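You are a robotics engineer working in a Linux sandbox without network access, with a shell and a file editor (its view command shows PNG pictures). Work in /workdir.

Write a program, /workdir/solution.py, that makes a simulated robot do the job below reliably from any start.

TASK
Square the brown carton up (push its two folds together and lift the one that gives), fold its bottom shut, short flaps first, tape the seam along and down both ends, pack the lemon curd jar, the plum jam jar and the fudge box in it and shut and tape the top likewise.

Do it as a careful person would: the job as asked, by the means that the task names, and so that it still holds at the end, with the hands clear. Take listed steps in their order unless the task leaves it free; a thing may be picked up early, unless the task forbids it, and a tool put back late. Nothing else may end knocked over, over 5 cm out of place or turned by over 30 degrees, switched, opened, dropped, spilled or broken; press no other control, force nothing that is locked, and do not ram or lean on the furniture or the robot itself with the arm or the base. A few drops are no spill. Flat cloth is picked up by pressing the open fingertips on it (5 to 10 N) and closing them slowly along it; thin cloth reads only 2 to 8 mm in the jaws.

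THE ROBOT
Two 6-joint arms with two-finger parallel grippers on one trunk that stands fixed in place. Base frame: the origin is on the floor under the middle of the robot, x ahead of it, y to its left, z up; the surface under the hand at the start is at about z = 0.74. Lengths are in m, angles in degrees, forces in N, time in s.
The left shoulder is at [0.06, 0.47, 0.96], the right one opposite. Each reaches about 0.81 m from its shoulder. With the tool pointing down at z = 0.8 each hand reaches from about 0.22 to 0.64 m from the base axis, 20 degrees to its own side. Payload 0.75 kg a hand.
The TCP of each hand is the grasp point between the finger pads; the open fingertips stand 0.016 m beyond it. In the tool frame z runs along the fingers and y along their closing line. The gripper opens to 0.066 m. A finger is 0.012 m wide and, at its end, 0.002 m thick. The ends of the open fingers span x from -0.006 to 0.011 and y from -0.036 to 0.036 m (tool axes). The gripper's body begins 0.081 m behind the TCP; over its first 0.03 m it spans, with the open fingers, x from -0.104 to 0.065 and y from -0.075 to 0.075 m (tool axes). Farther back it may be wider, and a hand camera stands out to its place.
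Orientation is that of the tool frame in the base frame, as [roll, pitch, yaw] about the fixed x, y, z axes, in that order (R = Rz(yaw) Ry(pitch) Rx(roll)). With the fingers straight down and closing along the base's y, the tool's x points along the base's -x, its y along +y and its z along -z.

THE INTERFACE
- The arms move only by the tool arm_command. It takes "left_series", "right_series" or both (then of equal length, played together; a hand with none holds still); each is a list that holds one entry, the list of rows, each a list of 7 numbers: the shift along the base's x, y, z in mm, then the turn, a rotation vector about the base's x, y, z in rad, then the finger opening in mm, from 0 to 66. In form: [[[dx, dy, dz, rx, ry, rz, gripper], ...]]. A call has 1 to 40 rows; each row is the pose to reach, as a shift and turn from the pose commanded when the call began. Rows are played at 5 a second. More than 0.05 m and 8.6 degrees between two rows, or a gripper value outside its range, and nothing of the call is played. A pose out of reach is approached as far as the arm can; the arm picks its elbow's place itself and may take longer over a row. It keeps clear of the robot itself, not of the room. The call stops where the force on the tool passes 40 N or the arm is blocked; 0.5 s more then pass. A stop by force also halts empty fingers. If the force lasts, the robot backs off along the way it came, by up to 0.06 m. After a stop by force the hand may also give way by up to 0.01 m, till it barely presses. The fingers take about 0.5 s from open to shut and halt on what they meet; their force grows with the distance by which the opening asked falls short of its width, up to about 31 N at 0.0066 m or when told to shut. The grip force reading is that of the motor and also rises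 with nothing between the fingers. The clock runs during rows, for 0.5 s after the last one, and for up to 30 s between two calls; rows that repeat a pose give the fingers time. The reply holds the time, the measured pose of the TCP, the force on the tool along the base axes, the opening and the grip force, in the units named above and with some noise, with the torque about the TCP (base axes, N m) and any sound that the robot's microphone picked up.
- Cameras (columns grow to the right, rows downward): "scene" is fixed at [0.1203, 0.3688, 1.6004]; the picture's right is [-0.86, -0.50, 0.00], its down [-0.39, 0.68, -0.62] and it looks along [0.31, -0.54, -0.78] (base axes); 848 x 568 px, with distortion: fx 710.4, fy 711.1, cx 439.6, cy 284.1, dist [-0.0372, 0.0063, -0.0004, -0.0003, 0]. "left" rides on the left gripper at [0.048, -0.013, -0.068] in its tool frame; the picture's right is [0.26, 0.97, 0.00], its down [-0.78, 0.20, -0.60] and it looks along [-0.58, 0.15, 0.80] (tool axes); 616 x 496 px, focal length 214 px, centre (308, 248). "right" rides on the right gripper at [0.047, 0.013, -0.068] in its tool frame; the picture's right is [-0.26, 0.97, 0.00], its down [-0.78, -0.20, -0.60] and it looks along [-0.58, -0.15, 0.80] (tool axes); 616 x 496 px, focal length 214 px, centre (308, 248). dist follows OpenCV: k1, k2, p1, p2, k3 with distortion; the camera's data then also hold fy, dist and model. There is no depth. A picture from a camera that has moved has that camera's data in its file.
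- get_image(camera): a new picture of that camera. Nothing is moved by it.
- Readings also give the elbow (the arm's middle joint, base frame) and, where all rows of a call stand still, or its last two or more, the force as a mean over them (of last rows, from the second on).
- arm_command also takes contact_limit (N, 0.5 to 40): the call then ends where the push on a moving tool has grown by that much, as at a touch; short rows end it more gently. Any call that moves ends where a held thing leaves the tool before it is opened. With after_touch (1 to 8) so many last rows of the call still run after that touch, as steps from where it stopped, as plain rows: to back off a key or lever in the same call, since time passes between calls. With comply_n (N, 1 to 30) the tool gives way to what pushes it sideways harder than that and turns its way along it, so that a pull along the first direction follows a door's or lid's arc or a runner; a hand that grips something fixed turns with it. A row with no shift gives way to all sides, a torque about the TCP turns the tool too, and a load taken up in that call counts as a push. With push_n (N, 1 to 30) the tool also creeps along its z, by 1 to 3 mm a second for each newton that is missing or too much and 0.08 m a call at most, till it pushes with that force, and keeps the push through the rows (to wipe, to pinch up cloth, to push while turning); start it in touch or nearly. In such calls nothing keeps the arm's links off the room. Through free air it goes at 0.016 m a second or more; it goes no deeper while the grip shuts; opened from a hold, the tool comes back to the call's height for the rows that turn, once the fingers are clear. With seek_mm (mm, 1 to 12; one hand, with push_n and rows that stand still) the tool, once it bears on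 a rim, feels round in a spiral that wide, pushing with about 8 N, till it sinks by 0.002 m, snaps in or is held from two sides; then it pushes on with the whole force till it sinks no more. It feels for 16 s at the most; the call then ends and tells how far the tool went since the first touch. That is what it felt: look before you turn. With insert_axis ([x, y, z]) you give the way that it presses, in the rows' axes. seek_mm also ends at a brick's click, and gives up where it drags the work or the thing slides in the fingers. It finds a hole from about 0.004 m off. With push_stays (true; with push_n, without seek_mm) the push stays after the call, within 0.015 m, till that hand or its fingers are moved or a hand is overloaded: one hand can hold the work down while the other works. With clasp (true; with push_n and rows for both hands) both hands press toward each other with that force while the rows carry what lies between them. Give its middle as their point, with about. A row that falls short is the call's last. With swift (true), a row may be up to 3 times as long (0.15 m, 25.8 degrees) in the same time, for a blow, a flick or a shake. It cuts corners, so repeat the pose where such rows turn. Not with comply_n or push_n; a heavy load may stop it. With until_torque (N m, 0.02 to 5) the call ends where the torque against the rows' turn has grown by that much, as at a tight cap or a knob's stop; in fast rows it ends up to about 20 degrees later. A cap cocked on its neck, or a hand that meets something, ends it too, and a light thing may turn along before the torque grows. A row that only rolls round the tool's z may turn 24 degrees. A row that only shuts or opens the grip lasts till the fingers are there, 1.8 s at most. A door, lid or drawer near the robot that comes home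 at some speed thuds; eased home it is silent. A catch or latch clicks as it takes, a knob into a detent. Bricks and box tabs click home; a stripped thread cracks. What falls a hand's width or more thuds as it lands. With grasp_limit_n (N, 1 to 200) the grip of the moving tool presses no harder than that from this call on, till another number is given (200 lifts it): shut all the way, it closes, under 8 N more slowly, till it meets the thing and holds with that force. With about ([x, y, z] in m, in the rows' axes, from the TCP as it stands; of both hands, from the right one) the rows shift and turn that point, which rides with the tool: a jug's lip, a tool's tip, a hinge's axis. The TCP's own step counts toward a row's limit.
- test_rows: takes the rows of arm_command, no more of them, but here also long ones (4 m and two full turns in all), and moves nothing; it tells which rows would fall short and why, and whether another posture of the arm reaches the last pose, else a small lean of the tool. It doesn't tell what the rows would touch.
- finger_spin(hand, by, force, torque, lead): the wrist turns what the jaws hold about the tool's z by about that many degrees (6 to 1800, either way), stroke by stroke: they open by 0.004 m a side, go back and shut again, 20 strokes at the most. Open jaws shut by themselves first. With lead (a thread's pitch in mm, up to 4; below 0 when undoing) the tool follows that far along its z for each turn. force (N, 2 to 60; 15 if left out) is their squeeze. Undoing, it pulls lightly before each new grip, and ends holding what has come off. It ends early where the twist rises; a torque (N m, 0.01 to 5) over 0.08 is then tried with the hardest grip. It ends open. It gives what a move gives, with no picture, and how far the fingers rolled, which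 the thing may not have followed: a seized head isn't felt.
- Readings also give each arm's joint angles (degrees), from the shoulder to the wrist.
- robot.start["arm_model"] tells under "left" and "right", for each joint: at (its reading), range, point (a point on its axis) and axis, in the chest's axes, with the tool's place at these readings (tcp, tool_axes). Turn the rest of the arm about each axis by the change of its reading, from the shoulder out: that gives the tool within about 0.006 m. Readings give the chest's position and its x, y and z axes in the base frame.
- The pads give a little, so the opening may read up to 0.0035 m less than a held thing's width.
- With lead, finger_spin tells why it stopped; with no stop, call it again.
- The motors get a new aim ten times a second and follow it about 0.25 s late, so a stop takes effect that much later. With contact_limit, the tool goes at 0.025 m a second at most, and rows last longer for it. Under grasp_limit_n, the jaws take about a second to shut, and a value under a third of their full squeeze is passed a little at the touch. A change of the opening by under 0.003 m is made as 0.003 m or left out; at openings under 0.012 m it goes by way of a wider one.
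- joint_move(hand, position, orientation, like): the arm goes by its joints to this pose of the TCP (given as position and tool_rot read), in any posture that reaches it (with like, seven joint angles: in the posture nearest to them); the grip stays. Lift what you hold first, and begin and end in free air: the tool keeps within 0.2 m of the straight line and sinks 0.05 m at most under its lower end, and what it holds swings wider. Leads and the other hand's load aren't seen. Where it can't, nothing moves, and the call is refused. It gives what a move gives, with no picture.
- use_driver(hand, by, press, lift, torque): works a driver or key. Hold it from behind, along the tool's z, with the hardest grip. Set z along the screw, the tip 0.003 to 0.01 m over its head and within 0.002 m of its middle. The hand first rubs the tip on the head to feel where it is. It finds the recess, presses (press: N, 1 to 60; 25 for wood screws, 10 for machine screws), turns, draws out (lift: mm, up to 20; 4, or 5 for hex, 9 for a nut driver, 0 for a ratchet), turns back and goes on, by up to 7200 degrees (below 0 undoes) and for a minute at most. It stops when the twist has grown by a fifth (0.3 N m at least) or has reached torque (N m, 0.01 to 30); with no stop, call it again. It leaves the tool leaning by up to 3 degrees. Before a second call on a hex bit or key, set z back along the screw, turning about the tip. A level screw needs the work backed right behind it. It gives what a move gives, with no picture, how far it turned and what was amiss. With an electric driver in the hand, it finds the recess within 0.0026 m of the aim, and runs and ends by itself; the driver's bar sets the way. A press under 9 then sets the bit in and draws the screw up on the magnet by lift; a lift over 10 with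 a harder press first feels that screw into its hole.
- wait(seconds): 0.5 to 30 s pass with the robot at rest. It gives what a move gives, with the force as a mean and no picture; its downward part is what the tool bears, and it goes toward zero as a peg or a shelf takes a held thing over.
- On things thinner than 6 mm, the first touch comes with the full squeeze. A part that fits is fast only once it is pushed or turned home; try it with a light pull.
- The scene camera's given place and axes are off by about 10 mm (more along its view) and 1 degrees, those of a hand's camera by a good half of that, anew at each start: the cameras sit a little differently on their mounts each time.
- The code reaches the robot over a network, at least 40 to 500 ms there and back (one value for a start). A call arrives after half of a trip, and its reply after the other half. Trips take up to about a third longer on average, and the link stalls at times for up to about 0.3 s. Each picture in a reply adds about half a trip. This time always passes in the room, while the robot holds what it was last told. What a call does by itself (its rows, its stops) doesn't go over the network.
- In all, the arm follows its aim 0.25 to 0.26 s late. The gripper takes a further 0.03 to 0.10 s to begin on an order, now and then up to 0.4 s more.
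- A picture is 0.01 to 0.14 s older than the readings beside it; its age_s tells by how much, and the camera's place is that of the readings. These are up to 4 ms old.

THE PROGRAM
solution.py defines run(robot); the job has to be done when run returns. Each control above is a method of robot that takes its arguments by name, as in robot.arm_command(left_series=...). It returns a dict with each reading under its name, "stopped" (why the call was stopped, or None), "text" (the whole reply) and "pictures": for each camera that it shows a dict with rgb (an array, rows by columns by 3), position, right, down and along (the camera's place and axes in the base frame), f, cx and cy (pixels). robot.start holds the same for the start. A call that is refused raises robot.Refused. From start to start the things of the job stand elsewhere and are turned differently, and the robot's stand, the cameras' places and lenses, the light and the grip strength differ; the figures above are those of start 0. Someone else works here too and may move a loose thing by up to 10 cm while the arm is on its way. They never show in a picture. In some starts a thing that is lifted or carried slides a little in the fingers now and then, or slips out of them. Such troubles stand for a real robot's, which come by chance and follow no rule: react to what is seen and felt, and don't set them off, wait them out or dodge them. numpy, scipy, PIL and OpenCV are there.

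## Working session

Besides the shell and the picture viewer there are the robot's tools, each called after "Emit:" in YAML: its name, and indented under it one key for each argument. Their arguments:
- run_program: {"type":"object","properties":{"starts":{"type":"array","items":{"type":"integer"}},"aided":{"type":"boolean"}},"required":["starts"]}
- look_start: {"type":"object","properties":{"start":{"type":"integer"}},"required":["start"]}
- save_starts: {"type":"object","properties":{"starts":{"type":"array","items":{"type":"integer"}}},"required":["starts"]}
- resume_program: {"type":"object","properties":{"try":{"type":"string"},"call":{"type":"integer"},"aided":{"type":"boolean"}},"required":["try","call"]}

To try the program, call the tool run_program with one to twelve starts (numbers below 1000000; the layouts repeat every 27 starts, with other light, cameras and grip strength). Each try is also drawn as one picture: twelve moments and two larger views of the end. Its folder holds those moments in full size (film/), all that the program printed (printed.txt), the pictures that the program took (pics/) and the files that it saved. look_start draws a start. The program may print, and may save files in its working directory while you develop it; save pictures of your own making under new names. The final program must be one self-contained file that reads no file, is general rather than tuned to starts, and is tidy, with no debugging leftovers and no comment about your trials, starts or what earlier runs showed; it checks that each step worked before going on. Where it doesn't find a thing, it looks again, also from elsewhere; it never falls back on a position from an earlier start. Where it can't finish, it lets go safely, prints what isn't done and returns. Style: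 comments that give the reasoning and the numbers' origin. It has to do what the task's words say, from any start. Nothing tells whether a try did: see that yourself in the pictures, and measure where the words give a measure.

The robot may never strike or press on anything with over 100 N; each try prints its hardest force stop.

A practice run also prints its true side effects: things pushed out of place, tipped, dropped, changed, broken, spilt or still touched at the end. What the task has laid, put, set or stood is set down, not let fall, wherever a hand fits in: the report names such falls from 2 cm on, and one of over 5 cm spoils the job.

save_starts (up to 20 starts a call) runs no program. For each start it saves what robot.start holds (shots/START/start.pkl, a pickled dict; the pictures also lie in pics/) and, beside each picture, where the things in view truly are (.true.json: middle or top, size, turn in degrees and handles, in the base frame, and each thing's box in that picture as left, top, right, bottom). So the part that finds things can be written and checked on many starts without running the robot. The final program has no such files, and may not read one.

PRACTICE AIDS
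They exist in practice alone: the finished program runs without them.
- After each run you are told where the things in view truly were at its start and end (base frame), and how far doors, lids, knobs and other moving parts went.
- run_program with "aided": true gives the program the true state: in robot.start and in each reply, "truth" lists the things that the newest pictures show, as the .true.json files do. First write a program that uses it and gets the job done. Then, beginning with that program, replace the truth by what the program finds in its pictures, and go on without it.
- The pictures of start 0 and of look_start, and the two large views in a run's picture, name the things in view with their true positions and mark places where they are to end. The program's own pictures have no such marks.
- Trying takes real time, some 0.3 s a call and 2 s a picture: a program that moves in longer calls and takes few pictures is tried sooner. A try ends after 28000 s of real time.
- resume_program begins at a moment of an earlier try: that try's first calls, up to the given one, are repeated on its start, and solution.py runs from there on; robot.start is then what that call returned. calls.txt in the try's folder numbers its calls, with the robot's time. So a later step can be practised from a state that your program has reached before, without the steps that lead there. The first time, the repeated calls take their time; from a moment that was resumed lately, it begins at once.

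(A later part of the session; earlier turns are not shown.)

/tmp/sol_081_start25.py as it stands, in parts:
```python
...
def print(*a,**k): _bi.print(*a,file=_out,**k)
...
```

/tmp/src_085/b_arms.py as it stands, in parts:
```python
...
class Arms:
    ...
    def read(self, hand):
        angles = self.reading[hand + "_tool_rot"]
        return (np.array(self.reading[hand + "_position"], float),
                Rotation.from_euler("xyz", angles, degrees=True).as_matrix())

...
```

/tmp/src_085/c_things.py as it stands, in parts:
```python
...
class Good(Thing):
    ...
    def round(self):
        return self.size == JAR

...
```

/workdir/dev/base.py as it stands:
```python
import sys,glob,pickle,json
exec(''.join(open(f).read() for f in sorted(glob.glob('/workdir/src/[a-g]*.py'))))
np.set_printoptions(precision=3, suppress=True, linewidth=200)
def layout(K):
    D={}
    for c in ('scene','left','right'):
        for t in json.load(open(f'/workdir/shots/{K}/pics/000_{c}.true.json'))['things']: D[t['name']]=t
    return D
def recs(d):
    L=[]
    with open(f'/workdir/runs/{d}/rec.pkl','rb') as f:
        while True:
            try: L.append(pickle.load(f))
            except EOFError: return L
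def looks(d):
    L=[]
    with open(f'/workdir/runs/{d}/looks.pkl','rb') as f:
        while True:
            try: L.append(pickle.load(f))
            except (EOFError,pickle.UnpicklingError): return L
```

```bash
cd /workdir; grep -a "look carton\|NO carton\|Trouble\|heard" runs/086_start13/out.txt | sed -n 1,22p | cut -c1-190; cat src/g2_former.py; python3 - <<E
exec(open('/workdir/dev/base.py').read())
R=recs('086_start13')
for k in (145,157):
    nm,kw,r=R[k]
    print(k,[l[:200] for l in r['text'].splitlines() if 'reach' in l], list(kw), r['left_joint angles'],r['left_position'],r['left_tool_rot'],r['right_position'])
E
```

```text
[6] look carton flat lrlrlr s0.95 u5 [  0.466  -0.174 -91.863] d[-4 -3] -0.9 ang [2 0 0 0 0] | C[0.472, -0.096, 0.742] y-91 t0 lw=2 
[110] look carton flat r s0.93 u3 [  0.46   -0.178 -92.045] d[-11  -7] -1.2 ang [2 0 0 0 0] | C[0.472, -0.096, 0.742] y-91 t0 lw=2 
[115] look carton flat r s0.94 u1 [  0.403  -0.112 -89.938] d[-11  -7] -0.9 ang [2 0 0 0 0] | C[0.412, -0.03, 0.742] y-89 t0 lw=2 
[118] look carton flat lr s0.93 u1 [  0.409  -0.107 -90.213] d[-4 -2] -1.3 ang [2 0 0 0 0] | C[0.412, -0.03, 0.742] y-89 t0 lw=2 
[132] look carton lying lr s0.89 u16 [  0.361  -0.013 -60.929] d[-5 -3] -1.6 ang [79  0  0  0  0] | C[0.359, 0.002, 0.742] y-59 t0 lw=79 ftf=1 
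Trouble: the carton is not where it was
[143] NO carton flat lrlrlr s0.12 u91 [  0.406  -0.034 -64.366] d[ 40 -24] -5.0 ang [ 1  0 -1  0  0] | C[0.359, 0.002, 0.742] y-59 t0 lw=79 ftf=1 
[143] look carton lying lrlrlr s0.97 u5 [  0.363  -0.011 -60.466] d[-3 -1] -1.1 ang [79  0 -1  1  0] | C[0.359, 0.002, 0.742] y-59 t0 lw=79 ftf=1 
Trouble: a pose was out of reach
[156] look carton lying lrlrlr s0.98 u5 [  0.366  -0.016 -60.444] d[ 0 -6] -1.4 ang [79  0  0  0  0] | C[0.359, 0.002, 0.742] y-59 t0 lw=79 ftf=1 
Trouble: a pose was out of reach
[167] look carton lying lrlrlr s0.97 u4 [  0.367  -0.017 -60.364] d[ 1 -7] -1.4 ang [80  0  0  0  0] | C[0.359, 0.002, 0.742] y-59 t0 lw=79 ftf=1 
Trouble: a pose was out of reach
[178] look carton lying lrlrlr s0.98 u5 [  0.368  -0.015 -60.182] d[ 2 -5] -0.8 ang [79  0  0  0  0] | C[0.359, 0.002, 0.742] y-59 t0 lw=79 ftf=1 
Trouble: a pose was out of reach
[189] look carton lying lrlrlr s0.98 u5 [  0.368  -0.017 -60.393] d[ 2 -7] -1.4 ang [80  0  0  0  0] | C[0.359, 0.002, 0.742] y-59 t0 lw=79 ftf=1 
Trouble: a pose was out of reach
[200] look carton lying lrlrlr s0.97 u4 [  0.368  -0.017 -60.174] d[ 2 -7] -1.2 ang [80  0  0  0  0] | C[0.359, 0.002, 0.742] y-59 t0 lw=79 ftf=1 
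Trouble: a pose was out of reach
[211] look carton lying lrlrlr s0.97 u6 [  0.369  -0.016 -60.181] d[ 3 -6] -0.8 ang [79  0  0  0  0] | C[0.359, 0.002, 0.742] y-59 t0 lw=79 ftf=1 
Trouble: a pose was out of reach
[222] look carton lying lrlrlr s0.98 u4 [  0.368  -0.016 -60.186] d[ 2 -6] -0.8 ang [80  0  0  0  0] | C[0.359, 0.002, 0.742] y-59 t0 lw=79 ftf=1 


class Former(Worker):
    """Squares the carton up and turns it about."""

    def drag(self, spots, goal):
        """Drags the flat carton under the fingertips' pads, which grip it better than the table
        does. `spots` gives each hand's place on it, from its middle, and the hand's rotation."""
        arms, eyes = self.arms, self.eyes

        def pressing(f, height=0.0, press=0, pull=0):
            flat, poses = eyes.carton, {}
            for hand, (spot, R) in spots.items():
                start = level(flat.centre + spot, TABLE + 3 * CARD + height), R
                (before, _), (point, R) = [flat.toward(goal, g).carry(flat, start) for g in (f - 0.01, f)]
                poses[hand] = (*touching(hand, point, R, PAD, pull * unit(point - before + 1e-9) - press * Z), 66)
            return poses
        arms.swing(**pressing(0, 0.12))
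        eyes.box("flat", *spots)
        arms.go(0.12, **pressing(0, 0.015))
        arms.go(0.05, **pressing(0, 0, 6))
        arms.go(0.08, 20, **together([pressing(f, 0, 6, 3) for f in (0.25, 0.5, 0.75, 1)]))
        arms.go(0.1, **{hand: [arms.pose(hand), raised(arms.pose(hand), 0.14)] for hand in spots})
        eyes.carton.move_to(goal.centre, eyes.carton.toward(goal, len(spots) / 2).yaw)
        eyes.box("flat", *spots, steady=False)

    def slide_flat(self):
        """Brings the flat carton to where it is squared: lying across, with both folds in reach,
        the left one on the table and the right one 0.14 m from the gun's roll, which the hand
        needs. One hand can shift it, but it takes two to turn it."""
        arms, eyes = self.arms, self.eyes
        goal = Thing((0.40, max(-0.11, eyes.gun.centre[1] + 0.4), 0), -90)
        for _ in range(5):
            flat, turn = eyes.carton, goal.turn_from(eyes.carton)
            if np.linalg.norm(goal.centre - flat.centre) < 0.025 and abs(turn) < 8:
                return

            def best(hand, spot, yaws=range(0, 360, 15)):
                """The margin of the hand's best rotation for a spot, and both of those."""
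                def margin(R):
                    way = [flat.toward(goal, f).carry(flat, (flat.centre + spot, R)) for f in np.linspace(0, 1, 5)]
                    return arms.comfort(hand, *(raised(pose, TABLE + height) for pose in way for height in (0.02, 0.16)))
                R = max((slanted(heading(yaw), 90 - GRIPPING, True) for yaw in yaws), key=margin)
                return margin(R), spot, R
            # Both spots lie on the blank, however it is turned, and on the line to the left
            # shoulder. The right hand shows the left one its narrow side.
            line = 120 - turn / 2
            spots = {"left": best("left", 0.115 * heading(line)),
                     "right": best("right", -0.115 * heading(line), (line - 90, line + 90))}
            if min(margin for margin, _, _ in spots.values()) < 5:
                spots = {"right": best("right", 0 * Z)}
                self.make_way("right")
            self.drag({hand: spot[1:] for hand, spot in spots.items()}, goal)
        raise Trouble("the flat carton does not come to where it can be squared")

    def square_up(self, opening):
        """Pushes the two folds together, lifts the right one and takes it well past square,
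        since card springs back to about two thirds of the angle that it was folded to.

        The push opens the blank only if it acts within a millimetre or two of both folds' inner
        corners, 0.0035 and 0.009 m above the table. No arm here is that exact, so the table sets
        the heights: the shut left fingertips rest on it, and so does the lower right one, while
        the upper one pushes from a height that the `opening` gives.
        """
        arms, eyes = self.arms, self.eyes
        upper = TIP + (opening / 2000 + 0.002) * Y

        def stop(point, force=0 * Z):
            return (*touching("left", point, frame(eyes.carton.u * sind(38) - Z * cosd(38), -Z), TIP, force), 0)

        def pusher(point, force=0 * Z, gap=opening, lean=38):
            """The pose that has the upper right fingertip's outer edge at a point."""
            R = frame(-eyes.carton.u * sind(lean) - Z * cosd(lean), Z)
            return (*touching("right", point, R, TIP + (gap / 2000 + 0.002) * Y, force), gap)

        def beside_folds():
            flat, half = eyes.carton, (LENGTH + WIDTH) / 2 + 0.012
            return (flat.u, level(flat.centre - half * flat.u, TABLE + 0.0012),
                    level(flat.centre + half * flat.u, TABLE + (opening / 1000 + 0.004) * sind(38)))

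        u, left, right = beside_folds()
        arms.swing(left=stop(left + 0.1 * Z), right=pusher(right + 0.1 * Z))
        eyes.box("flat", "left", "right")
        u, left, right = beside_folds()
        arms.go(0.12, left=stop(left + 0.02 * Z), right=pusher(right + 0.02 * Z))
        arms.settle(1, left=stop(left + 0.02 * Z), right=pusher(right + 0.02 * Z))
        arms.go(0.04, left=stop(left, -5 * Z), right=pusher(right, -5 * Z))
        for hand, pose in (("left", stop(left)), ("right", pusher(right))):
            arms.correct(hand, (pose[0][2] - arms.pose(hand)[0][2]) * Z)

        # The left fingertips slide the blank against the right ones. They barely press meanwhile,
        # since they would wedge on the table.
        right = arms.point("right", upper)
        arms.go(0.03, left=[stop(left, -1.5 * Z), stop(left + 0.026 * u, 3 * u - 1.5 * Z)], right=pusher(right, -2 * u - 5 * Z))
        left, hinge = level(arms.point("left", TIP), left[2]), level(right - WIDTH * u, TABLE + CARD)
        arms.go(0.03, left=stop(left, u - 6 * Z))
        if arms.point("left", TIP)[2] > left[2] + 0.004:
            raise Trouble("the left fingertips have slid onto the flat carton")

        def arc(angle):
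            return hinge + WIDTH * (u * cosd(angle) + Z * sind(angle))

        def pushing(*steps, press=0):
            arms.go(0.05, left=[stop(left, push * u - 3 * Z) for _, push in steps],
                    right=[pusher(arc(angle), push * unit(left - arc(angle)) - press * Z) for angle, push in steps])
            if arms.point("left", TIP)[2] > left[2] + 0.007:
                raise Trouble("the left fingertips have slid onto the flat carton")
            return np.linalg.norm(arms.point("left", TIP) - arms.point("right", TIP))

        # The blank gives at 10 to 20 N; below that it only tips up whole. Opened by 30 degrees,
        # its folds are 0.012 m nearer each other.
        span = pushing((2, 16), press=3)
        if not any(pushing((10, push), (20, push), (30, push - 4)) < span - 0.006 for push in (18, 26)):
            pushing((15, 8), (3, 4))
            raise Trouble("the flat carton does not open")
        # The push that holds the fold on the fingertip falls as the carton opens.
        pushing((45, 6), (60, 5), (75, 4), (86, 3))

        def astride(angle, push, press, height=0.0):
            """The right fingertips either side of the fold: one presses the carton onto the table,
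            so that it does not slide, and the other one pushes its wall over."""
            return pusher(arc(angle) - 0.026 * u + (CARD + 0.001 + height) * Z, -push * u - press * Z,
                          40, 38 - 0.4 * max(0, angle - 90))
        arms.go(0.05, left=stop(left, 2 * u - 2 * Z), right=[astride(86, 2, 0, 0.004), astride(86, 2, 7)])
        arms.go(0.12, left=[stop(left + away) for away in
                            (0.01 * Z - 0.02 * u, 0.1 * Z - 0.04 * u, 0.22 * Z - 0.15 * u)])
        # The walls stop at 135 degrees.
        arms.go(0.07, right=[astride(angle, 2, 8) for angle in (95, 105, 115, 125)] + [astride(135, 1, 8)])
        arms.go(0.07, right=[astride(angle, 0, 0, height) for angle, height in
                             ((130, 0.005), (120, 0.005), (105, 0.01), (90, 0.02), (80, 0.04), (70, 0.1))])
        eyes.carton.move_to(level(hinge - LENGTH / 2 * u), eyes.carton.yaw)
        eyes.box("lying", "left", "right")

    def quarter_turn(self, half, take, put, turn, rolls, opening):
        """Clasps the carton between the fingertips of both hands, turns it about the line between
        them and sets it down.

        `take` is a function of the seen carton that gives the point midway between the hands and
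        that line, pointing left; `put` holds both for the end. `rolls` says how far each camera
        starts turned from straight up, and `opening` is that of the right fingers.
        """
        arms, eyes, squeeze = self.arms, self.eyes, 8

        def clasp(point, axis, half, force=0.0, f=0.0):
            left, right = (about(axis, roll + f * turn) @ Z for roll in rolls)
            # The left hand dips, or its shoulder would reach its limit.
            tools = {"left": (-axis * cosd(8) - Z * sind(8), left, 0),
                     "right": (axis * cosd(GRIPPING) + right * sind(GRIPPING), right, opening)}
            return {hand: (*touching(hand, point + SIDE[hand] * half * axis, frame(z, np.cross(z, camera)), PAD,
                                     -SIDE[hand] * force * axis), gap) for hand, (z, camera, gap) in tools.items()}

        def span():
            return (arms.point("left", PAD) - arms.point("right", PAD)) @ axis / 2

        point, axis = take(eyes.carton)
        if arms.aim("left")[0][2] > 0.93:
            arms.swing(**clasp(level(point, 1.0), axis, half + 0.07))
        arms.go(0.15, **clasp(point + 0.03 * Z, axis, half + 0.07))
        point, axis = take(eyes.box(eyes.carton.state, "left", "right"))
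        arms.go(0.08, **together([clasp(point, axis, half + gap) for gap in (0.03, 0)]))
        arms.go(0.05, **clasp(point, axis, half, squeeze))
        if abs(span() - half) > 0.01:
            raise Trouble("the hands missed the carton's walls")
        half = span()
        arms.go(0.06, **clasp(point + 0.035 * Z, axis, half, squeeze))

        def turned(f, height, half=half, force=squeeze):
            """The edge that the carton turns over stays at this height above the table."""
            z = TABLE + height + (point[2] - TABLE) * cosd(90 * f) + (put[0][2] - TABLE) * sind(90 * f)
            spin = about(Z, f * wrap(yaw_of(put[1]) - yaw_of(axis)))
            return clasp(level(point + f * (put[0] - point), z), spin @ axis, half, force, f)
        arms.go(0.1, **together([turned(f, 0.035) for f in np.linspace(0, 1, 13)]))
        arms.go(0.04, **turned(1, -0.006))
        arms.go(0.06, **together([turned(1, 0, half, 0), turned(1, 0.01, half + 0.05, 0)]))

    def stand_bottom_up(self):
        """A quarter turn by the end walls brings the flaps that face the robot to the top. The
        right fingertips start one above the other, so that the open carton cannot shear. They
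        take it 0.02 m above its middle and 0.025 m toward those flaps, so that the gripper's
        rail clears the table before, and the camera's mount after."""
        def take(box):
            return level(box.centre, TABLE + (WIDTH + CARD) / 2 + 0.02) - 0.025 * box.n, -box.u
        put = level(CREASING_PLACE + 0.02 * X, BOTTOM_UP - WALL / 2 + 0.025), Y
        self.quarter_turn(LENGTH / 2 + CARD, take, put, 90, (-180, -90), 56)
        self.arms.rise(CLEAR)
        self.eyes.carton.expect("bottom up", CREASING_PLACE, -90)

    # The taped carton is turned by its long walls. It is too stiff for two fingertips of one hand
    # to bear at once, so it hangs between two points, which give little hold against turning.
    # They lie 0.02 m from its centre of mass (0.06 m from the taped face), on the side that goes
    # up: its own weight then turns it the way the hands roll.

    def stand_on_end(self):
        def take(box):
            return level(box.centre + 0.02 * box.u, BOTTOM_UP - 0.058), box.n
        u, n = heading(WORK_YAW), heading(WORK_YAW + 90)
        put = level(WORK_PLACE - 0.022 * u, TABLE + (LENGTH + CARD) / 2 + 0.02), n
        self.quarter_turn(WIDTH / 2 + CARD, take, put, -90, (-70, -70), 0)
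        self.eyes.carton.expect("on end", WORK_PLACE - (0.08 - WALL / 2) * u, WORK_YAW)

    def stand_upright(self):
        def take(box):
            return level(box.centre + (0.08 - WALL / 2) * box.u, TABLE + (LENGTH + CARD) / 2), box.n
        put = level(WORK_PLACE, TABLE + 0.082), heading(WORK_YAW + 90)
        self.quarter_turn(WIDTH / 2 + CARD, take, put, -90, (-70, -70), 0)
        self.arms.rise(CLEAR)
        self.eyes.carton.expect("upright", WORK_PLACE, WORK_YAW)

    def turn_to_work_place(self):
        """The right hand takes the near long flap and turns the carton by it."""
        arms, eyes = self.arms, self.eyes

        def way():
            box = eyes.carton
            turn = wrap(WORK_YAW + 3 - box.yaw, 180)    # the soft wrist leaves it 3 degrees short
            return [(level(box.centre + f * (WORK_PLACE - box.centre), BOTTOM_UP + 0.023)
                     - about(Z, f * turn) @ box.n * (WIDTH + CARD) / 2, about(Z, f * turn) @ frame(-Z, -box.n))
                    for f in np.linspace(0, 1, 10)]
        if np.linalg.norm(eyes.carton.centre - WORK_PLACE) < 0.025 and abs(eyes.carton.yaw - WORK_YAW) < 8:
            return
        arms.swing(left=(np.array([0.38, 0.15, 1.05]), slanted(-Y, 40, True)), right=(*raised(way()[0], 0.085), 50))
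        eyes.box("creased", "right")
        arms.go(0.1, right=way()[0])
        arms.grip("right")
        arms.go(0.1, 30, right=way())
        arms.release("right", 30)
        arms.shift(right=0.09 * Z)
        eyes.carton.move_to(WORK_PLACE, WORK_YAW)
145 ['left hand out of reach, approached as far as the arm can: row 1 (row 1: joint 4, 6 at its end (1 is at the shoulder); short by 0.027 m and 1.0 degrees)'] ['left_series', 'right_series'] [56.1, -13.1, 0.0, 154.1, 174.7, 43.9, -174.7] [0.2594, 0.1502, 1.0079] [-164.7, 82.6, 135.6] [0.4426, -0.1806, 0.9639]
157 ['left hand out of reach, approached as far as the arm can: row 34 (row 34: joint 4, 6 at its end (1 is at the shoulder); short by 0.022 m and 5.0 degrees)'] ['left_series', 'right_series'] [58.2, -10.9, 0.0, 151.8, 175.4, 46.7, -173.4] [0.2555, 0.1325, 1.0184] [-138.4, 84.4, 160.2] [0.4437, -0.1857, 0.981]
```

```bash
cd /workdir; grep -a -h "look carton lying lr " runs/08[126]_start*/out.txt | sed 's/.*u[0-9]* \[/[/; s/ang \[\([ 0-9]*\) .*/\1/' | cut -c1-70 | paste - - ; python3 - <<'E'
exec(open('/workdir/dev/base.py').read())
for run,a,b in (('086_start13',119,133),):
  R=recs(run)
  for k in range(a,b):
    nm,kw,r=R[k]
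    T={t['name']:t for t in r.get('truth',[])}; c=T.get('brown carton'); w=T.get('brown carton left wall') or T.get('brown carton right wall')
    if nm=='arm_command': print(k,[h[0]+str(len(kw[h][0])) for h in kw if 'series' in h],'l',np.round(np.array(r['left_position'])*1000),np.round(r['left_wrist_force']),'r',np.round(np.array(r['right_position'])*1000),np.round(r['right_wrist_force']),c and (c['centre'],c['yaw'],c['tilt']),w and w['now'])
E
```

```text
[  0.401  -0.043 -90.804] d[ 0 -2] -0.3 77  0  0  0 	[  0.403  -0.042 -91.842] d[ 2 -1] -1.3 78  0  0  0 
[  0.408  -0.051 -89.941] d[4 1] -0.7 81  0  0  0 	[  0.409  -0.051 -90.931] d[5 0] -1.7 82  0  0  0 
[  0.397  -0.008 -82.984] d[2 0] 0.0 77  0  0  0 	[  0.399  -0.008 -83.836] d[4 1] -0.8 78  0  0  0 
[  0.41    0.004 -90.766] d[ 0 -2] -0.8 79  0  0  0 	[  0.411   0.004 -90.886] d[ 1 -1] -0.9 79  0  0  0 
[  0.419  -0.035 -92.321] d[-4 -4] -0.7 79  0  0  0 	[  0.42   -0.034 -92.653] d[-3 -2] -1.0 79  0  0  0 
[  0.406  -0.044 -92.216] d[-1  0] -0.1 79  0  0  0 	[  0.409  -0.043 -93.071] d[2 1] -0.9 79  0  0  0 
[  0.394  -0.043 -88.534] d[0 9] 0.7 78  0  0  0 	[  0.397  -0.044 -89.1  ] d[3 9] 0.1 78  0  0  0 
[  0.404  -0.072 -87.487] d[-3  6] 0.1 77  0  0  0 	[  0.406  -0.073 -88.328] d[0 5] -0.7 78  0  0  0 
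[  0.411  -0.021 -91.724] d[-4 -1] 0.4 78  0  0  0 	[  0.411  -0.02  -92.474] d[-4  1] -0.3 78  0  0  0 
[  0.402  -0.042 -91.832] d[-6 -2] 0.3 79  0  0  0 	[  0.403  -0.041 -92.487] d[-5 -1] -0.3 79  0  0  0 
[  0.389  -0.052 -86.98 ] d[ 8 -3] -0.5 76  0  0  0 	[  0.39   -0.051 -87.769] d[ 9 -2] -1.2 77  0  0  0 
[  0.409  -0.046 -92.209] d[0 2] -0.1 77  0  0  0 	[  0.409  -0.047 -93.072] d[-1  1] -0.9 78  0  0  0 
[  0.361  -0.013 -60.929] d[-5 -3] -1.6 79  0  0  0 	[  0.386   0.028 -83.624] d[0 4] 1.0 81  0  0  0 
[  0.385   0.027 -83.833] d[-1  3] 0.8 81  0  0  0 	[  0.399  -0.036 -90.907] d[-2  2] -0.1 79  0  0  0 
[  0.399  -0.036 -91.483] d[-1  2] -0.7 80  0  0  0 	[  0.396   0.016 -86.006] d[1 0] -0.0 81  0  0  0 
[  0.395   0.017 -85.997] d[0 1] -0.0 81  0  0  0 	[  0.401  -0.041 -90.57 ] d[-1 -1] -0.3 79  0  0  0 
[  0.399  -0.04  -91.062] d[-3 -1] -0.8 79  0  0  0 	[  0.402  -0.015 -89.837] d[-2 -4] -1.2 80  0  0  0 
[  0.401  -0.015 -90.604] d[-3 -4] -1.9 80  0  0  0 	
119 ['l4', 'r4'] l [411. 102. 777.] [-4.  4.  4.] r [ 417. -317.  775.] [-1. -1.  4.] ([0.412, -0.03, 0.742], -89.0, 0) 2.0
120 ['l1', 'r1'] l [419.  99. 777.] [-6.  4.  2.] r [ 417. -316.  770.] [-5. -1.  4.] ([0.412, -0.03, 0.742], -89.0, 0) 2.0
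121 ['l5', 'r5'] l [415. 102. 757.] [-1.  4. 12.] r [ 415. -317.  752.] [-5. -2. 11.] ([0.412, -0.03, 0.742], -89.0, 0) 2.0
122 ['l8', 'r8'] l [409.  75. 757.] [-6.  6.  5.] r [ 415. -317.  752.] [7. 0. 2.] ([0.411, -0.042, 0.742], -88.0, 0) 2.0
123 ['l4'] l [410.  75. 757.] [ 8. -5.  9.] r [ 415. -317.  752.] [ 6. -1.  2.] ([0.411, -0.042, 0.742], -88.0, 0) 2.0
124 ['l5', 'r5'] l [408.  75. 757.] [ 5. 13.  4.] r [ 411. -315.  752.] [  4. -16.  -2.] ([0.409, -0.042, 0.742], -89.0, 0) 2.0
125 ['l9', 'r9'] l [406.  74. 757.] [-1. 13.  4.] r [ 414. -295.  822.] [  3. -14.   1.] ([0.408, -0.043, 0.742], -88.0, 0) 29.8
126 ['l15', 'r15'] l [405.  74. 757.] [4. 0. 6.] r [ 416. -175.  900.] [-5. -6.  1.] ([0.411, -0.044, 0.743], -86.0, 1) 86.1
127 ['l4', 'r4'] l [405.  74. 757.] [2. 1. 4.] r [ 421. -170.  888.] [-2. -7.  7.] ([0.415, -0.074, 0.745], -85.0, 2) 104.9
128 ['l13'] l [403. 223. 971.] [ 0. -1. -4.] r [ 414. -160.  888.] [-3. -2.  4.] ([0.405, -0.065, 0.742], -84.0, 1) 103.9
129 ['r10'] l [403. 223. 972.] [ 1. -1. -4.] r [413. -38. 859.] [-7. -9. 13.] ([0.412, -0.02, 0.742], -87.0, 1) 135.0
130 ['r20'] l [403. 223. 973.] [ 1. -2. -3.] r [ 416. -198.  980.] [-0.  1. -4.] ([0.359, 0.002, 0.742], -59.0, 0) 79.2
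```

```bash
cd /workdir && ls && ls src dev && wc src/*.py && cat src/g2_former.py
```

```text
__pycache__
dev
pics
runs
shots
solution.py
src
start0
v
dev:
b.sh
base.py
c1.py
c10.py
c11.py
c2.py
c3.py
c4.py
c5.py
c6.py
c7.py
c8.py
c9.py
calls.py
dry.py
dry_patch.py
e1.py
e10.py
e11.py
e12.py
e2.py
e3.py
e4.py
e5.py
e6.py
e7.py
e7_straddle.py
e8.py
e9.py
extra_lay.py
extra_lay2.py
f1.py
fitk.py
g1.py
harness.py
last.sh
lib0.py
lj1.py
lj2.py
lj3.py
lj4.py
lj5.py
lj6.py
lj7.py
lk.py
lm.py
mk.sh
mock.py
mockr.py
mont.py
mv.py
off.py
old_job.py
pk.py
plan.py
r.sh
s.sh
see.sh
spy.py
sub.py
t.sh
top.py
tp.py
tr
trace.py
truth_eyes.py
tt.py
vis.py
viz.py
zoom.py

src:
a_head.py
b_arms.py
c_things.py
d_fit.py
e_shapes.py
f_eyes.py
g1_goods.py
g2_former.py
g3_folder.py
g4_taper.py
g5_job.py
    85    319   2183 src/a_head.py
   262   1651  12572 src/b_arms.py
    99    601   4147 src/c_things.py
   218   1791  13426 src/d_fit.py
   109    823   5419 src/e_shapes.py
   260   1683  14133 src/f_eyes.py
   266   1658  13359 src/g1_goods.py
   228   1830  13522 src/g2_former.py
   136   1080   8356 src/g3_folder.py
   248   1493  12520 src/g4_taper.py
    97    372   3979 src/g5_job.py
  2008  13301 103616 total


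class Former(Worker):
    """Squares the carton up and turns it about."""

    def drag(self, spots, goal):
        """Drags the flat carton under the fingertips' pads, which grip it better than the table
        does. `spots` gives each hand's place on it, from its middle, and the hand's rotation."""
        arms, eyes = self.arms, self.eyes

        def pressing(f, height=0.0, press=0, pull=0):
            flat, poses = eyes.carton, {}
            for hand, (spot, R) in spots.items():
                start = level(flat.centre + spot, TABLE + 3 * CARD + height), R
                (before, _), (point, R) = [flat.toward(goal, g).carry(flat, start) for g in (f - 0.01, f)]
                poses[hand] = (*touching(hand, point, R, PAD, pull * unit(point - before + 1e-9) - press * Z), 66)
            return poses
        arms.swing(**pressing(0, 0.12))
        eyes.box("flat", *spots)
        arms.go(0.12, **pressing(0, 0.015))
        arms.go(0.05, **pressing(0, 0, 6))
        arms.go(0.08, 20, **together([pressing(f, 0, 6, 3) for f in (0.25, 0.5, 0.75, 1)]))
        arms.go(0.1, **{hand: [arms.pose(hand), raised(arms.pose(hand), 0.14)] for hand in spots})
        eyes.carton.move_to(goal.centre, eyes.carton.toward(goal, len(spots) / 2).yaw)
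        eyes.box("flat", *spots, steady=False)

    def slide_flat(self):
        """Brings the flat carton to where it is squared: lying across, with both folds in reach,
        the left one on the table and the right one 0.14 m from the gun's roll, which the hand
        needs. One hand can shift it, but it takes two to turn it."""
        arms, eyes = self.arms, self.eyes
        goal = Thing((0.40, max(-0.11, eyes.gun.centre[1] + 0.4), 0), -90)
        for _ in range(5):
            flat, turn = eyes.carton, goal.turn_from(eyes.carton)
            if np.linalg.norm(goal.centre - flat.centre) < 0.025 and abs(turn) < 8:
                return

            def best(hand, spot, yaws=range(0, 360, 15)):
                """The margin of the hand's best rotation for a spot, and both of those."""
                def margin(R):
                    way = [flat.toward(goal, f).carry(flat, (flat.centre + spot, R)) for f in np.linspace(0, 1, 5)]
                    return arms.comfort(hand, *(raised(pose, TABLE + height) for pose in way for height in (0.02, 0.16)))
                R = max((slanted(heading(yaw), 90 - GRIPPING, True) for yaw in yaws), key=margin)
                return margin(R), spot, R
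            # Both spots lie on the blank, however it is turned, and on the line to the left
            # shoulder. The right hand shows the left one its narrow side.
            line = 120 - turn / 2
            spots = {"left": best("left", 0.115 * heading(line)),
                     "right": best("right", -0.115 * heading(line), (line - 90, line + 90))}
            if min(margin for margin, _, _ in spots.values()) < 5:
                spots = {"right": best("right", 0 * Z)}
                self.make_way("right")
            self.drag({hand: spot[1:] for hand, spot in spots.items()}, goal)
        raise Trouble("the flat carton does not come to where it can be squared")

    def square_up(self, opening):
        """Pushes the two folds together, lifts the right one and takes it well past square,
        since card springs back to about two thirds of the angle that it was folded to.

        The push opens the blank only if it acts within a millimetre or two of both folds' inner
        corners, 0.0035 and 0.009 m above the table. No arm here is that exact, so the table sets
        the heights: the shut left fingertips rest on it, and so does the lower right one, while
        the upper one pushes from a height that the `opening` gives.
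        """
        arms, eyes = self.arms, self.eyes
        upper = TIP + (opening / 2000 + 0.002) * Y

        def stop(point, force=0 * Z):
            return (*touching("left", point, frame(eyes.carton.u * sind(38) - Z * cosd(38), -Z), TIP, force), 0)

        def pusher(point, force=0 * Z, gap=opening, lean=38):
            """The pose that has the upper right fingertip's outer edge at a point."""
            R = frame(-eyes.carton.u * sind(lean) - Z * cosd(lean), Z)
            return (*touching("right", point, R, TIP + (gap / 2000 + 0.002) * Y, force), gap)

        def beside_folds():
            flat, half = eyes.carton, (LENGTH + WIDTH) / 2 + 0.012
            return (flat.u, level(flat.centre - half * flat.u, TABLE + 0.0012),
                    level(flat.centre + half * flat.u, TABLE + (opening / 1000 + 0.004) * sind(38)))

        u, left, right = beside_folds()
        arms.swing(left=stop(left + 0.1 * Z), right=pusher(right + 0.1 * Z))
        eyes.box("flat", "left", "right")
        u, left, right = beside_folds()
        arms.go(0.12, left=stop(left + 0.02 * Z), right=pusher(right + 0.02 * Z))
        arms.settle(1, left=stop(left + 0.02 * Z), right=pusher(right + 0.02 * Z))
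        arms.go(0.04, left=stop(left, -5 * Z), right=pusher(right, -5 * Z))
        for hand, pose in (("left", stop(left)), ("right", pusher(right))):
            arms.correct(hand, (pose[0][2] - arms.pose(hand)[0][2]) * Z)

        # The left fingertips slide the blank against the right ones. They barely press meanwhile,
        # since they would wedge on the table.
        right = arms.point("right", upper)
        arms.go(0.03, left=[stop(left, -1.5 * Z), stop(left + 0.026 * u, 3 * u - 1.5 * Z)], right=pusher(right, -2 * u - 5 * Z))
        left, hinge = level(arms.point("left", TIP), left[2]), level(right - WIDTH * u, TABLE + CARD)
        arms.go(0.03, left=stop(left, u - 6 * Z))
        if arms.point("left", TIP)[2] > left[2] + 0.004:
            raise Trouble("the left fingertips have slid onto the flat carton")

        def arc(angle):
            return hinge + WIDTH * (u * cosd(angle) + Z * sind(angle))

        def pushing(*steps, press=0):
            arms.go(0.05, left=[stop(left, push * u - 3 * Z) for _, push in steps],
                    right=[pusher(arc(angle), push * unit(left - arc(angle)) - press * Z) for angle, push in steps])
            if arms.point("left", TIP)[2] > left[2] + 0.007:
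                raise Trouble("the left fingertips have slid onto the flat carton")
            return np.linalg.norm(arms.point("left", TIP) - arms.point("right", TIP))

        # The blank gives at 10 to 20 N; below that it only tips up whole. Opened by 30 degrees,
        # its folds are 0.012 m nearer each other.
        span = pushing((2, 16), press=3)
        if not any(pushing((10, push), (20, push), (30, push - 4)) < span - 0.006 for push in (18, 26)):
            pushing((15, 8), (3, 4))
            raise Trouble("the flat carton does not open")
        # The push that holds the fold on the fingertip falls as the carton opens.
        pushing((45, 6), (60, 5), (75, 4), (86, 3))

        def astride(angle, push, press, height=0.0):
            """The right fingertips either side of the fold: one presses the carton onto the table,
            so that it does not slide, and the other one pushes its wall over."""
            return pusher(arc(angle) - 0.026 * u + (CARD + 0.001 + height) * Z, -push * u - press * Z,
                          40, 38 - 0.4 * max(0, angle - 90))
        arms.go(0.05, left=stop(left, 2 * u - 2 * Z), right=[astride(86, 2, 0, 0.004), astride(86, 2, 7)])
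        arms.go(0.12, left=[stop(left + away) for away in
                            (0.01 * Z - 0.02 * u, 0.1 * Z - 0.04 * u, 0.22 * Z - 0.15 * u)])
        # The walls stop at 135 degrees.
        arms.go(0.07, right=[astride(angle, 2, 8) for angle in (95, 105, 115, 125)] + [astride(135, 1, 8)])
        arms.go(0.07, right=[astride(angle, 0, 0, height) for angle, height in
                             ((130, 0.005), (120, 0.005), (105, 0.01), (90, 0.02), (80, 0.04), (70, 0.1))])
        eyes.carton.move_to(level(hinge - LENGTH / 2 * u), eyes.carton.yaw)
        eyes.box("lying", "left", "right")

    def quarter_turn(self, half, take, put, turn, rolls, opening):
        """Clasps the carton between the fingertips of both hands, turns it about the line between
        them and sets it down.

        `take` is a function of the seen carton that gives the point midway between the hands and
        that line, pointing left; `put` holds both for the end. `rolls` says how far each camera
        starts turned from straight up, and `opening` is that of the right fingers.
        """
        arms, eyes, squeeze = self.arms, self.eyes, 8

        def clasp(point, axis, half, force=0.0, f=0.0):
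            left, right = (about(axis, roll + f * turn) @ Z for roll in rolls)
            # The left hand dips, or its shoulder would reach its limit.
            tools = {"left": (-axis * cosd(8) - Z * sind(8), left, 0),
                     "right": (axis * cosd(GRIPPING) + right * sind(GRIPPING), right, opening)}
            return {hand: (*touching(hand, point + SIDE[hand] * half * axis, frame(z, np.cross(z, camera)), PAD,
                                     -SIDE[hand] * force * axis), gap) for hand, (z, camera, gap) in tools.items()}

        def span():
            return (arms.point("left", PAD) - arms.point("right", PAD)) @ axis / 2

        point, axis = take(eyes.carton)
        if arms.aim("left")[0][2] > 0.93:
            arms.swing(**clasp(level(point, 1.0), axis, half + 0.07))
        arms.go(0.15, **clasp(point + 0.03 * Z, axis, half + 0.07))
        point, axis = take(eyes.box(eyes.carton.state, "left", "right"))
        arms.go(0.08, **together([clasp(point, axis, half + gap) for gap in (0.03, 0)]))
        arms.go(0.05, **clasp(point, axis, half, squeeze))
        if abs(span() - half) > 0.01:
            raise Trouble("the hands missed the carton's walls")
        half = span()
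        arms.go(0.06, **clasp(point + 0.035 * Z, axis, half, squeeze))

        def turned(f, height, half=half, force=squeeze):
            """The edge that the carton turns over stays at this height above the table."""
            z = TABLE + height + (point[2] - TABLE) * cosd(90 * f) + (put[0][2] - TABLE) * sind(90 * f)
            spin = about(Z, f * wrap(yaw_of(put[1]) - yaw_of(axis)))
            return clasp(level(point + f * (put[0] - point), z), spin @ axis, half, force, f)
        arms.go(0.1, **together([turned(f, 0.035) for f in np.linspace(0, 1, 13)]))
        arms.go(0.04, **turned(1, -0.006))
        arms.go(0.06, **together([turned(1, 0, half, 0), turned(1, 0.01, half + 0.05, 0)]))

    def stand_bottom_up(self):
        """A quarter turn by the end walls brings the flaps that face the robot to the top. The
        right fingertips start one above the other, so that the open carton cannot shear. They
        take it 0.02 m above its middle and 0.025 m toward those flaps, so that the gripper's
        rail clears the table before, and the camera's mount after."""
        def take(box):
            return level(box.centre, TABLE + (WIDTH + CARD) / 2 + 0.02) - 0.025 * box.n, -box.u
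        put = level(CREASING_PLACE + 0.02 * X, BOTTOM_UP - WALL / 2 + 0.025), Y
        self.quarter_turn(LENGTH / 2 + CARD, take, put, 90, (-180, -90), 56)
        self.arms.rise(CLEAR)
        self.eyes.carton.expect("bottom up", CREASING_PLACE, -90)

    # The taped carton is turned by its long walls. It is too stiff for two fingertips of one hand
    # to bear at once, so it hangs between two points, which give little hold against turning.
    # They lie 0.02 m from its centre of mass (0.06 m from the taped face), on the side that goes
    # up: its own weight then turns it the way the hands roll.

    def stand_on_end(self):
        def take(box):
            return level(box.centre + 0.02 * box.u, BOTTOM_UP - 0.058), box.n
        u, n = heading(WORK_YAW), heading(WORK_YAW + 90)
        put = level(WORK_PLACE - 0.022 * u, TABLE + (LENGTH + CARD) / 2 + 0.02), n
        self.quarter_turn(WIDTH / 2 + CARD, take, put, -90, (-70, -70), 0)
        self.eyes.carton.expect("on end", WORK_PLACE - (0.08 - WALL / 2) * u, WORK_YAW)

    def stand_upright(self):
        def take(box):
            return level(box.centre + (0.08 - WALL / 2) * box.u, TABLE + (LENGTH + CARD) / 2), box.n
        put = level(WORK_PLACE, TABLE + 0.082), heading(WORK_YAW + 90)
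        self.quarter_turn(WIDTH / 2 + CARD, take, put, -90, (-70, -70), 0)
        self.arms.rise(CLEAR)
        self.eyes.carton.expect("upright", WORK_PLACE, WORK_YAW)

    def turn_to_work_place(self):
        """The right hand takes the near long flap and turns the carton by it."""
        arms, eyes = self.arms, self.eyes

        def way():
            box = eyes.carton
            turn = wrap(WORK_YAW + 3 - box.yaw, 180)    # the soft wrist leaves it 3 degrees short
            return [(level(box.centre + f * (WORK_PLACE - box.centre), BOTTOM_UP + 0.023)
                     - about(Z, f * turn) @ box.n * (WIDTH + CARD) / 2, about(Z, f * turn) @ frame(-Z, -box.n))
                    for f in np.linspace(0, 1, 10)]
        if np.linalg.norm(eyes.carton.centre - WORK_PLACE) < 0.025 and abs(eyes.carton.yaw - WORK_YAW) < 8:
            return
        arms.swing(left=(np.array([0.38, 0.15, 1.05]), slanted(-Y, 40, True)), right=(*raised(way()[0], 0.085), 50))
        eyes.box("creased", "right")
        arms.go(0.1, right=way()[0])
        arms.grip("right")
        arms.go(0.1, 30, right=way())
        arms.release("right", 30)
        arms.shift(right=0.09 * Z)
        eyes.carton.move_to(WORK_PLACE, WORK_YAW)
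```

```bash
cd /workdir && cat src/g5_job.py && cat dev/b.sh dev/s.sh
```

```text
class Job:
    """Takes the step that the carton's state calls for, until it is packed and taped. After a
    trouble it lets go, looks over the table, and goes on from the state that it then sees."""

    def __init__(self, robot):
        self.arms = arms = Arms(robot)
        self.eyes = eyes = Eyes(arms)
        self.packer, self.former, self.taper = Packer(arms, eyes), Former(arms, eyes), Taper(arms, eyes)
        self.openings = itertools.cycle((11, 9, 14))    # a blank that stays flat is pushed higher or lower
        self.taped = {}    # for each seam that has been taped, whether its strip was seen to be whole

    def open_carton(self):
        self.packer.clear_goods()
        self.eyes.look_for_gun()
        self.former.slide_flat()
        self.former.square_up(next(self.openings))

    def close_bottom(self):
        self.former.turn_to_work_place()
        self.taper.shut_bottom()

    def tape_bottom(self):
        if "bottom" not in self.taped:
            self.taped["bottom"] = self.taper.tape(BOTTOM_UP)
        self.former.stand_on_end()

    def pack_and_close(self):
        self.packer.clear_goods()
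        for name in PACKING:
            if not self.eyes.goods[name].packed:
                self.packer.pack(name)
        self.taper.shut_top()

    def tape_top(self):
        self.taped["top"] = self.taper.tape(UPRIGHT)

    def steps(self):
        """For each state of the carton, in their order: the next step and what it is for."""
        former, taper = self.former, self.taper
        return {"flat": (self.open_carton, "square the carton up"),
                "lying": (former.stand_bottom_up, "shut its bottom"),
                "bottom up": (taper.crease_bottom, "shut its bottom"),
                "creased": (self.close_bottom, "shut its bottom"),
                "bottom ajar": (taper.shut_bottom, "shut its bottom"),
                "bottom shut": (self.tape_bottom, "tape its bottom and turn it over"),
                "on end": (former.stand_upright, "pack it"),
                "upright": (taper.spread_long_flaps, "pack it"),
                "spread": (self.pack_and_close, "pack it"),
                "half shut": (taper.shut_top, "shut its top"),
                "shut": (self.tape_top, "tape its top")}

    def let_go(self):
        """Sets down what the hands hold, and draws them back and up."""
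        arms = self.arms
        self.packer.put_back()
        if self.taper.has_gun:
            self.taper.put_gun_away()
        for hand in SIDE:
            if arms.holding[hand]:
                arms.release(hand)
        with contextlib.suppress(Trouble):    # a hand that cannot go back goes straight up
            arms.shift(0.08, **{hand: -0.04 * arms.aim(hand)[1][:, 2] for hand in SIDE if arms.aim(hand)[0][2] < CLEAR})
        arms.rise(CLEAR + 0.04)

    def work(self):
        eyes, state = self.eyes, "flat"
        for troubles in range(10):
            try:
                if troubles:
                    self.let_go()
                if eyes.surveyed:
                    eyes.look_over(sorted({state, eyes.carton.state}))
                else:
                    eyes.survey()
                while "top" not in self.taped:
                    state = eyes.carton.state
                    self.steps()[state][0]()
                break
            except Trouble as trouble:
                print("Trouble:", trouble)
        with contextlib.suppress(Trouble):
            self.let_go()
            self.arms.swing(**REST)
        self.report(state)

    def report(self, state):
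        if "top" not in self.taped:
            rest = itertools.dropwhile(lambda step: step[0] != state, self.steps().items())
            print("Not done:", ", ".join(dict.fromkeys(aim for _, (_, aim) in rest)))
        for seam, whole in self.taped.items():
            print(f"The {seam} is taped" + ("." if whole else ", but its strip is not seen to be whole."))


def run(robot):
    Job(robot).work()
#!/bin/bash
# b.sh "trace names" [try call] : practice build
cd /workdir
( cat src/[a-g]*.py dev/spy.py; echo "TRACE=set('$1'.split())"; [ -f dev/extra.py ] && cat dev/extra.py; if [ -n "$2" ]; then echo "RESUME=('$2',$3)"; else echo "RESUME=None"; fi; cat dev/harness.py ) > solution.py
python3 -m py_compile solution.py
#!/bin/bash
# s.sh RUNPREFIX : short summary of each start
for d in /workdir/runs/$1_start*; do echo "== $(basename $d)"; grep -a "STRIP\|^Trouble\|^Once\|TROUBLE\|NO \|^END\|Not done\|Error\|thud\|not seen" $d/out.txt | grep -av "^Trouble: stopped\|NO good" | sed -e "s/ {'left': array.*//" -e 's/(the readings.*//' | cut -c1-170 | head -${2:-14}; done
```

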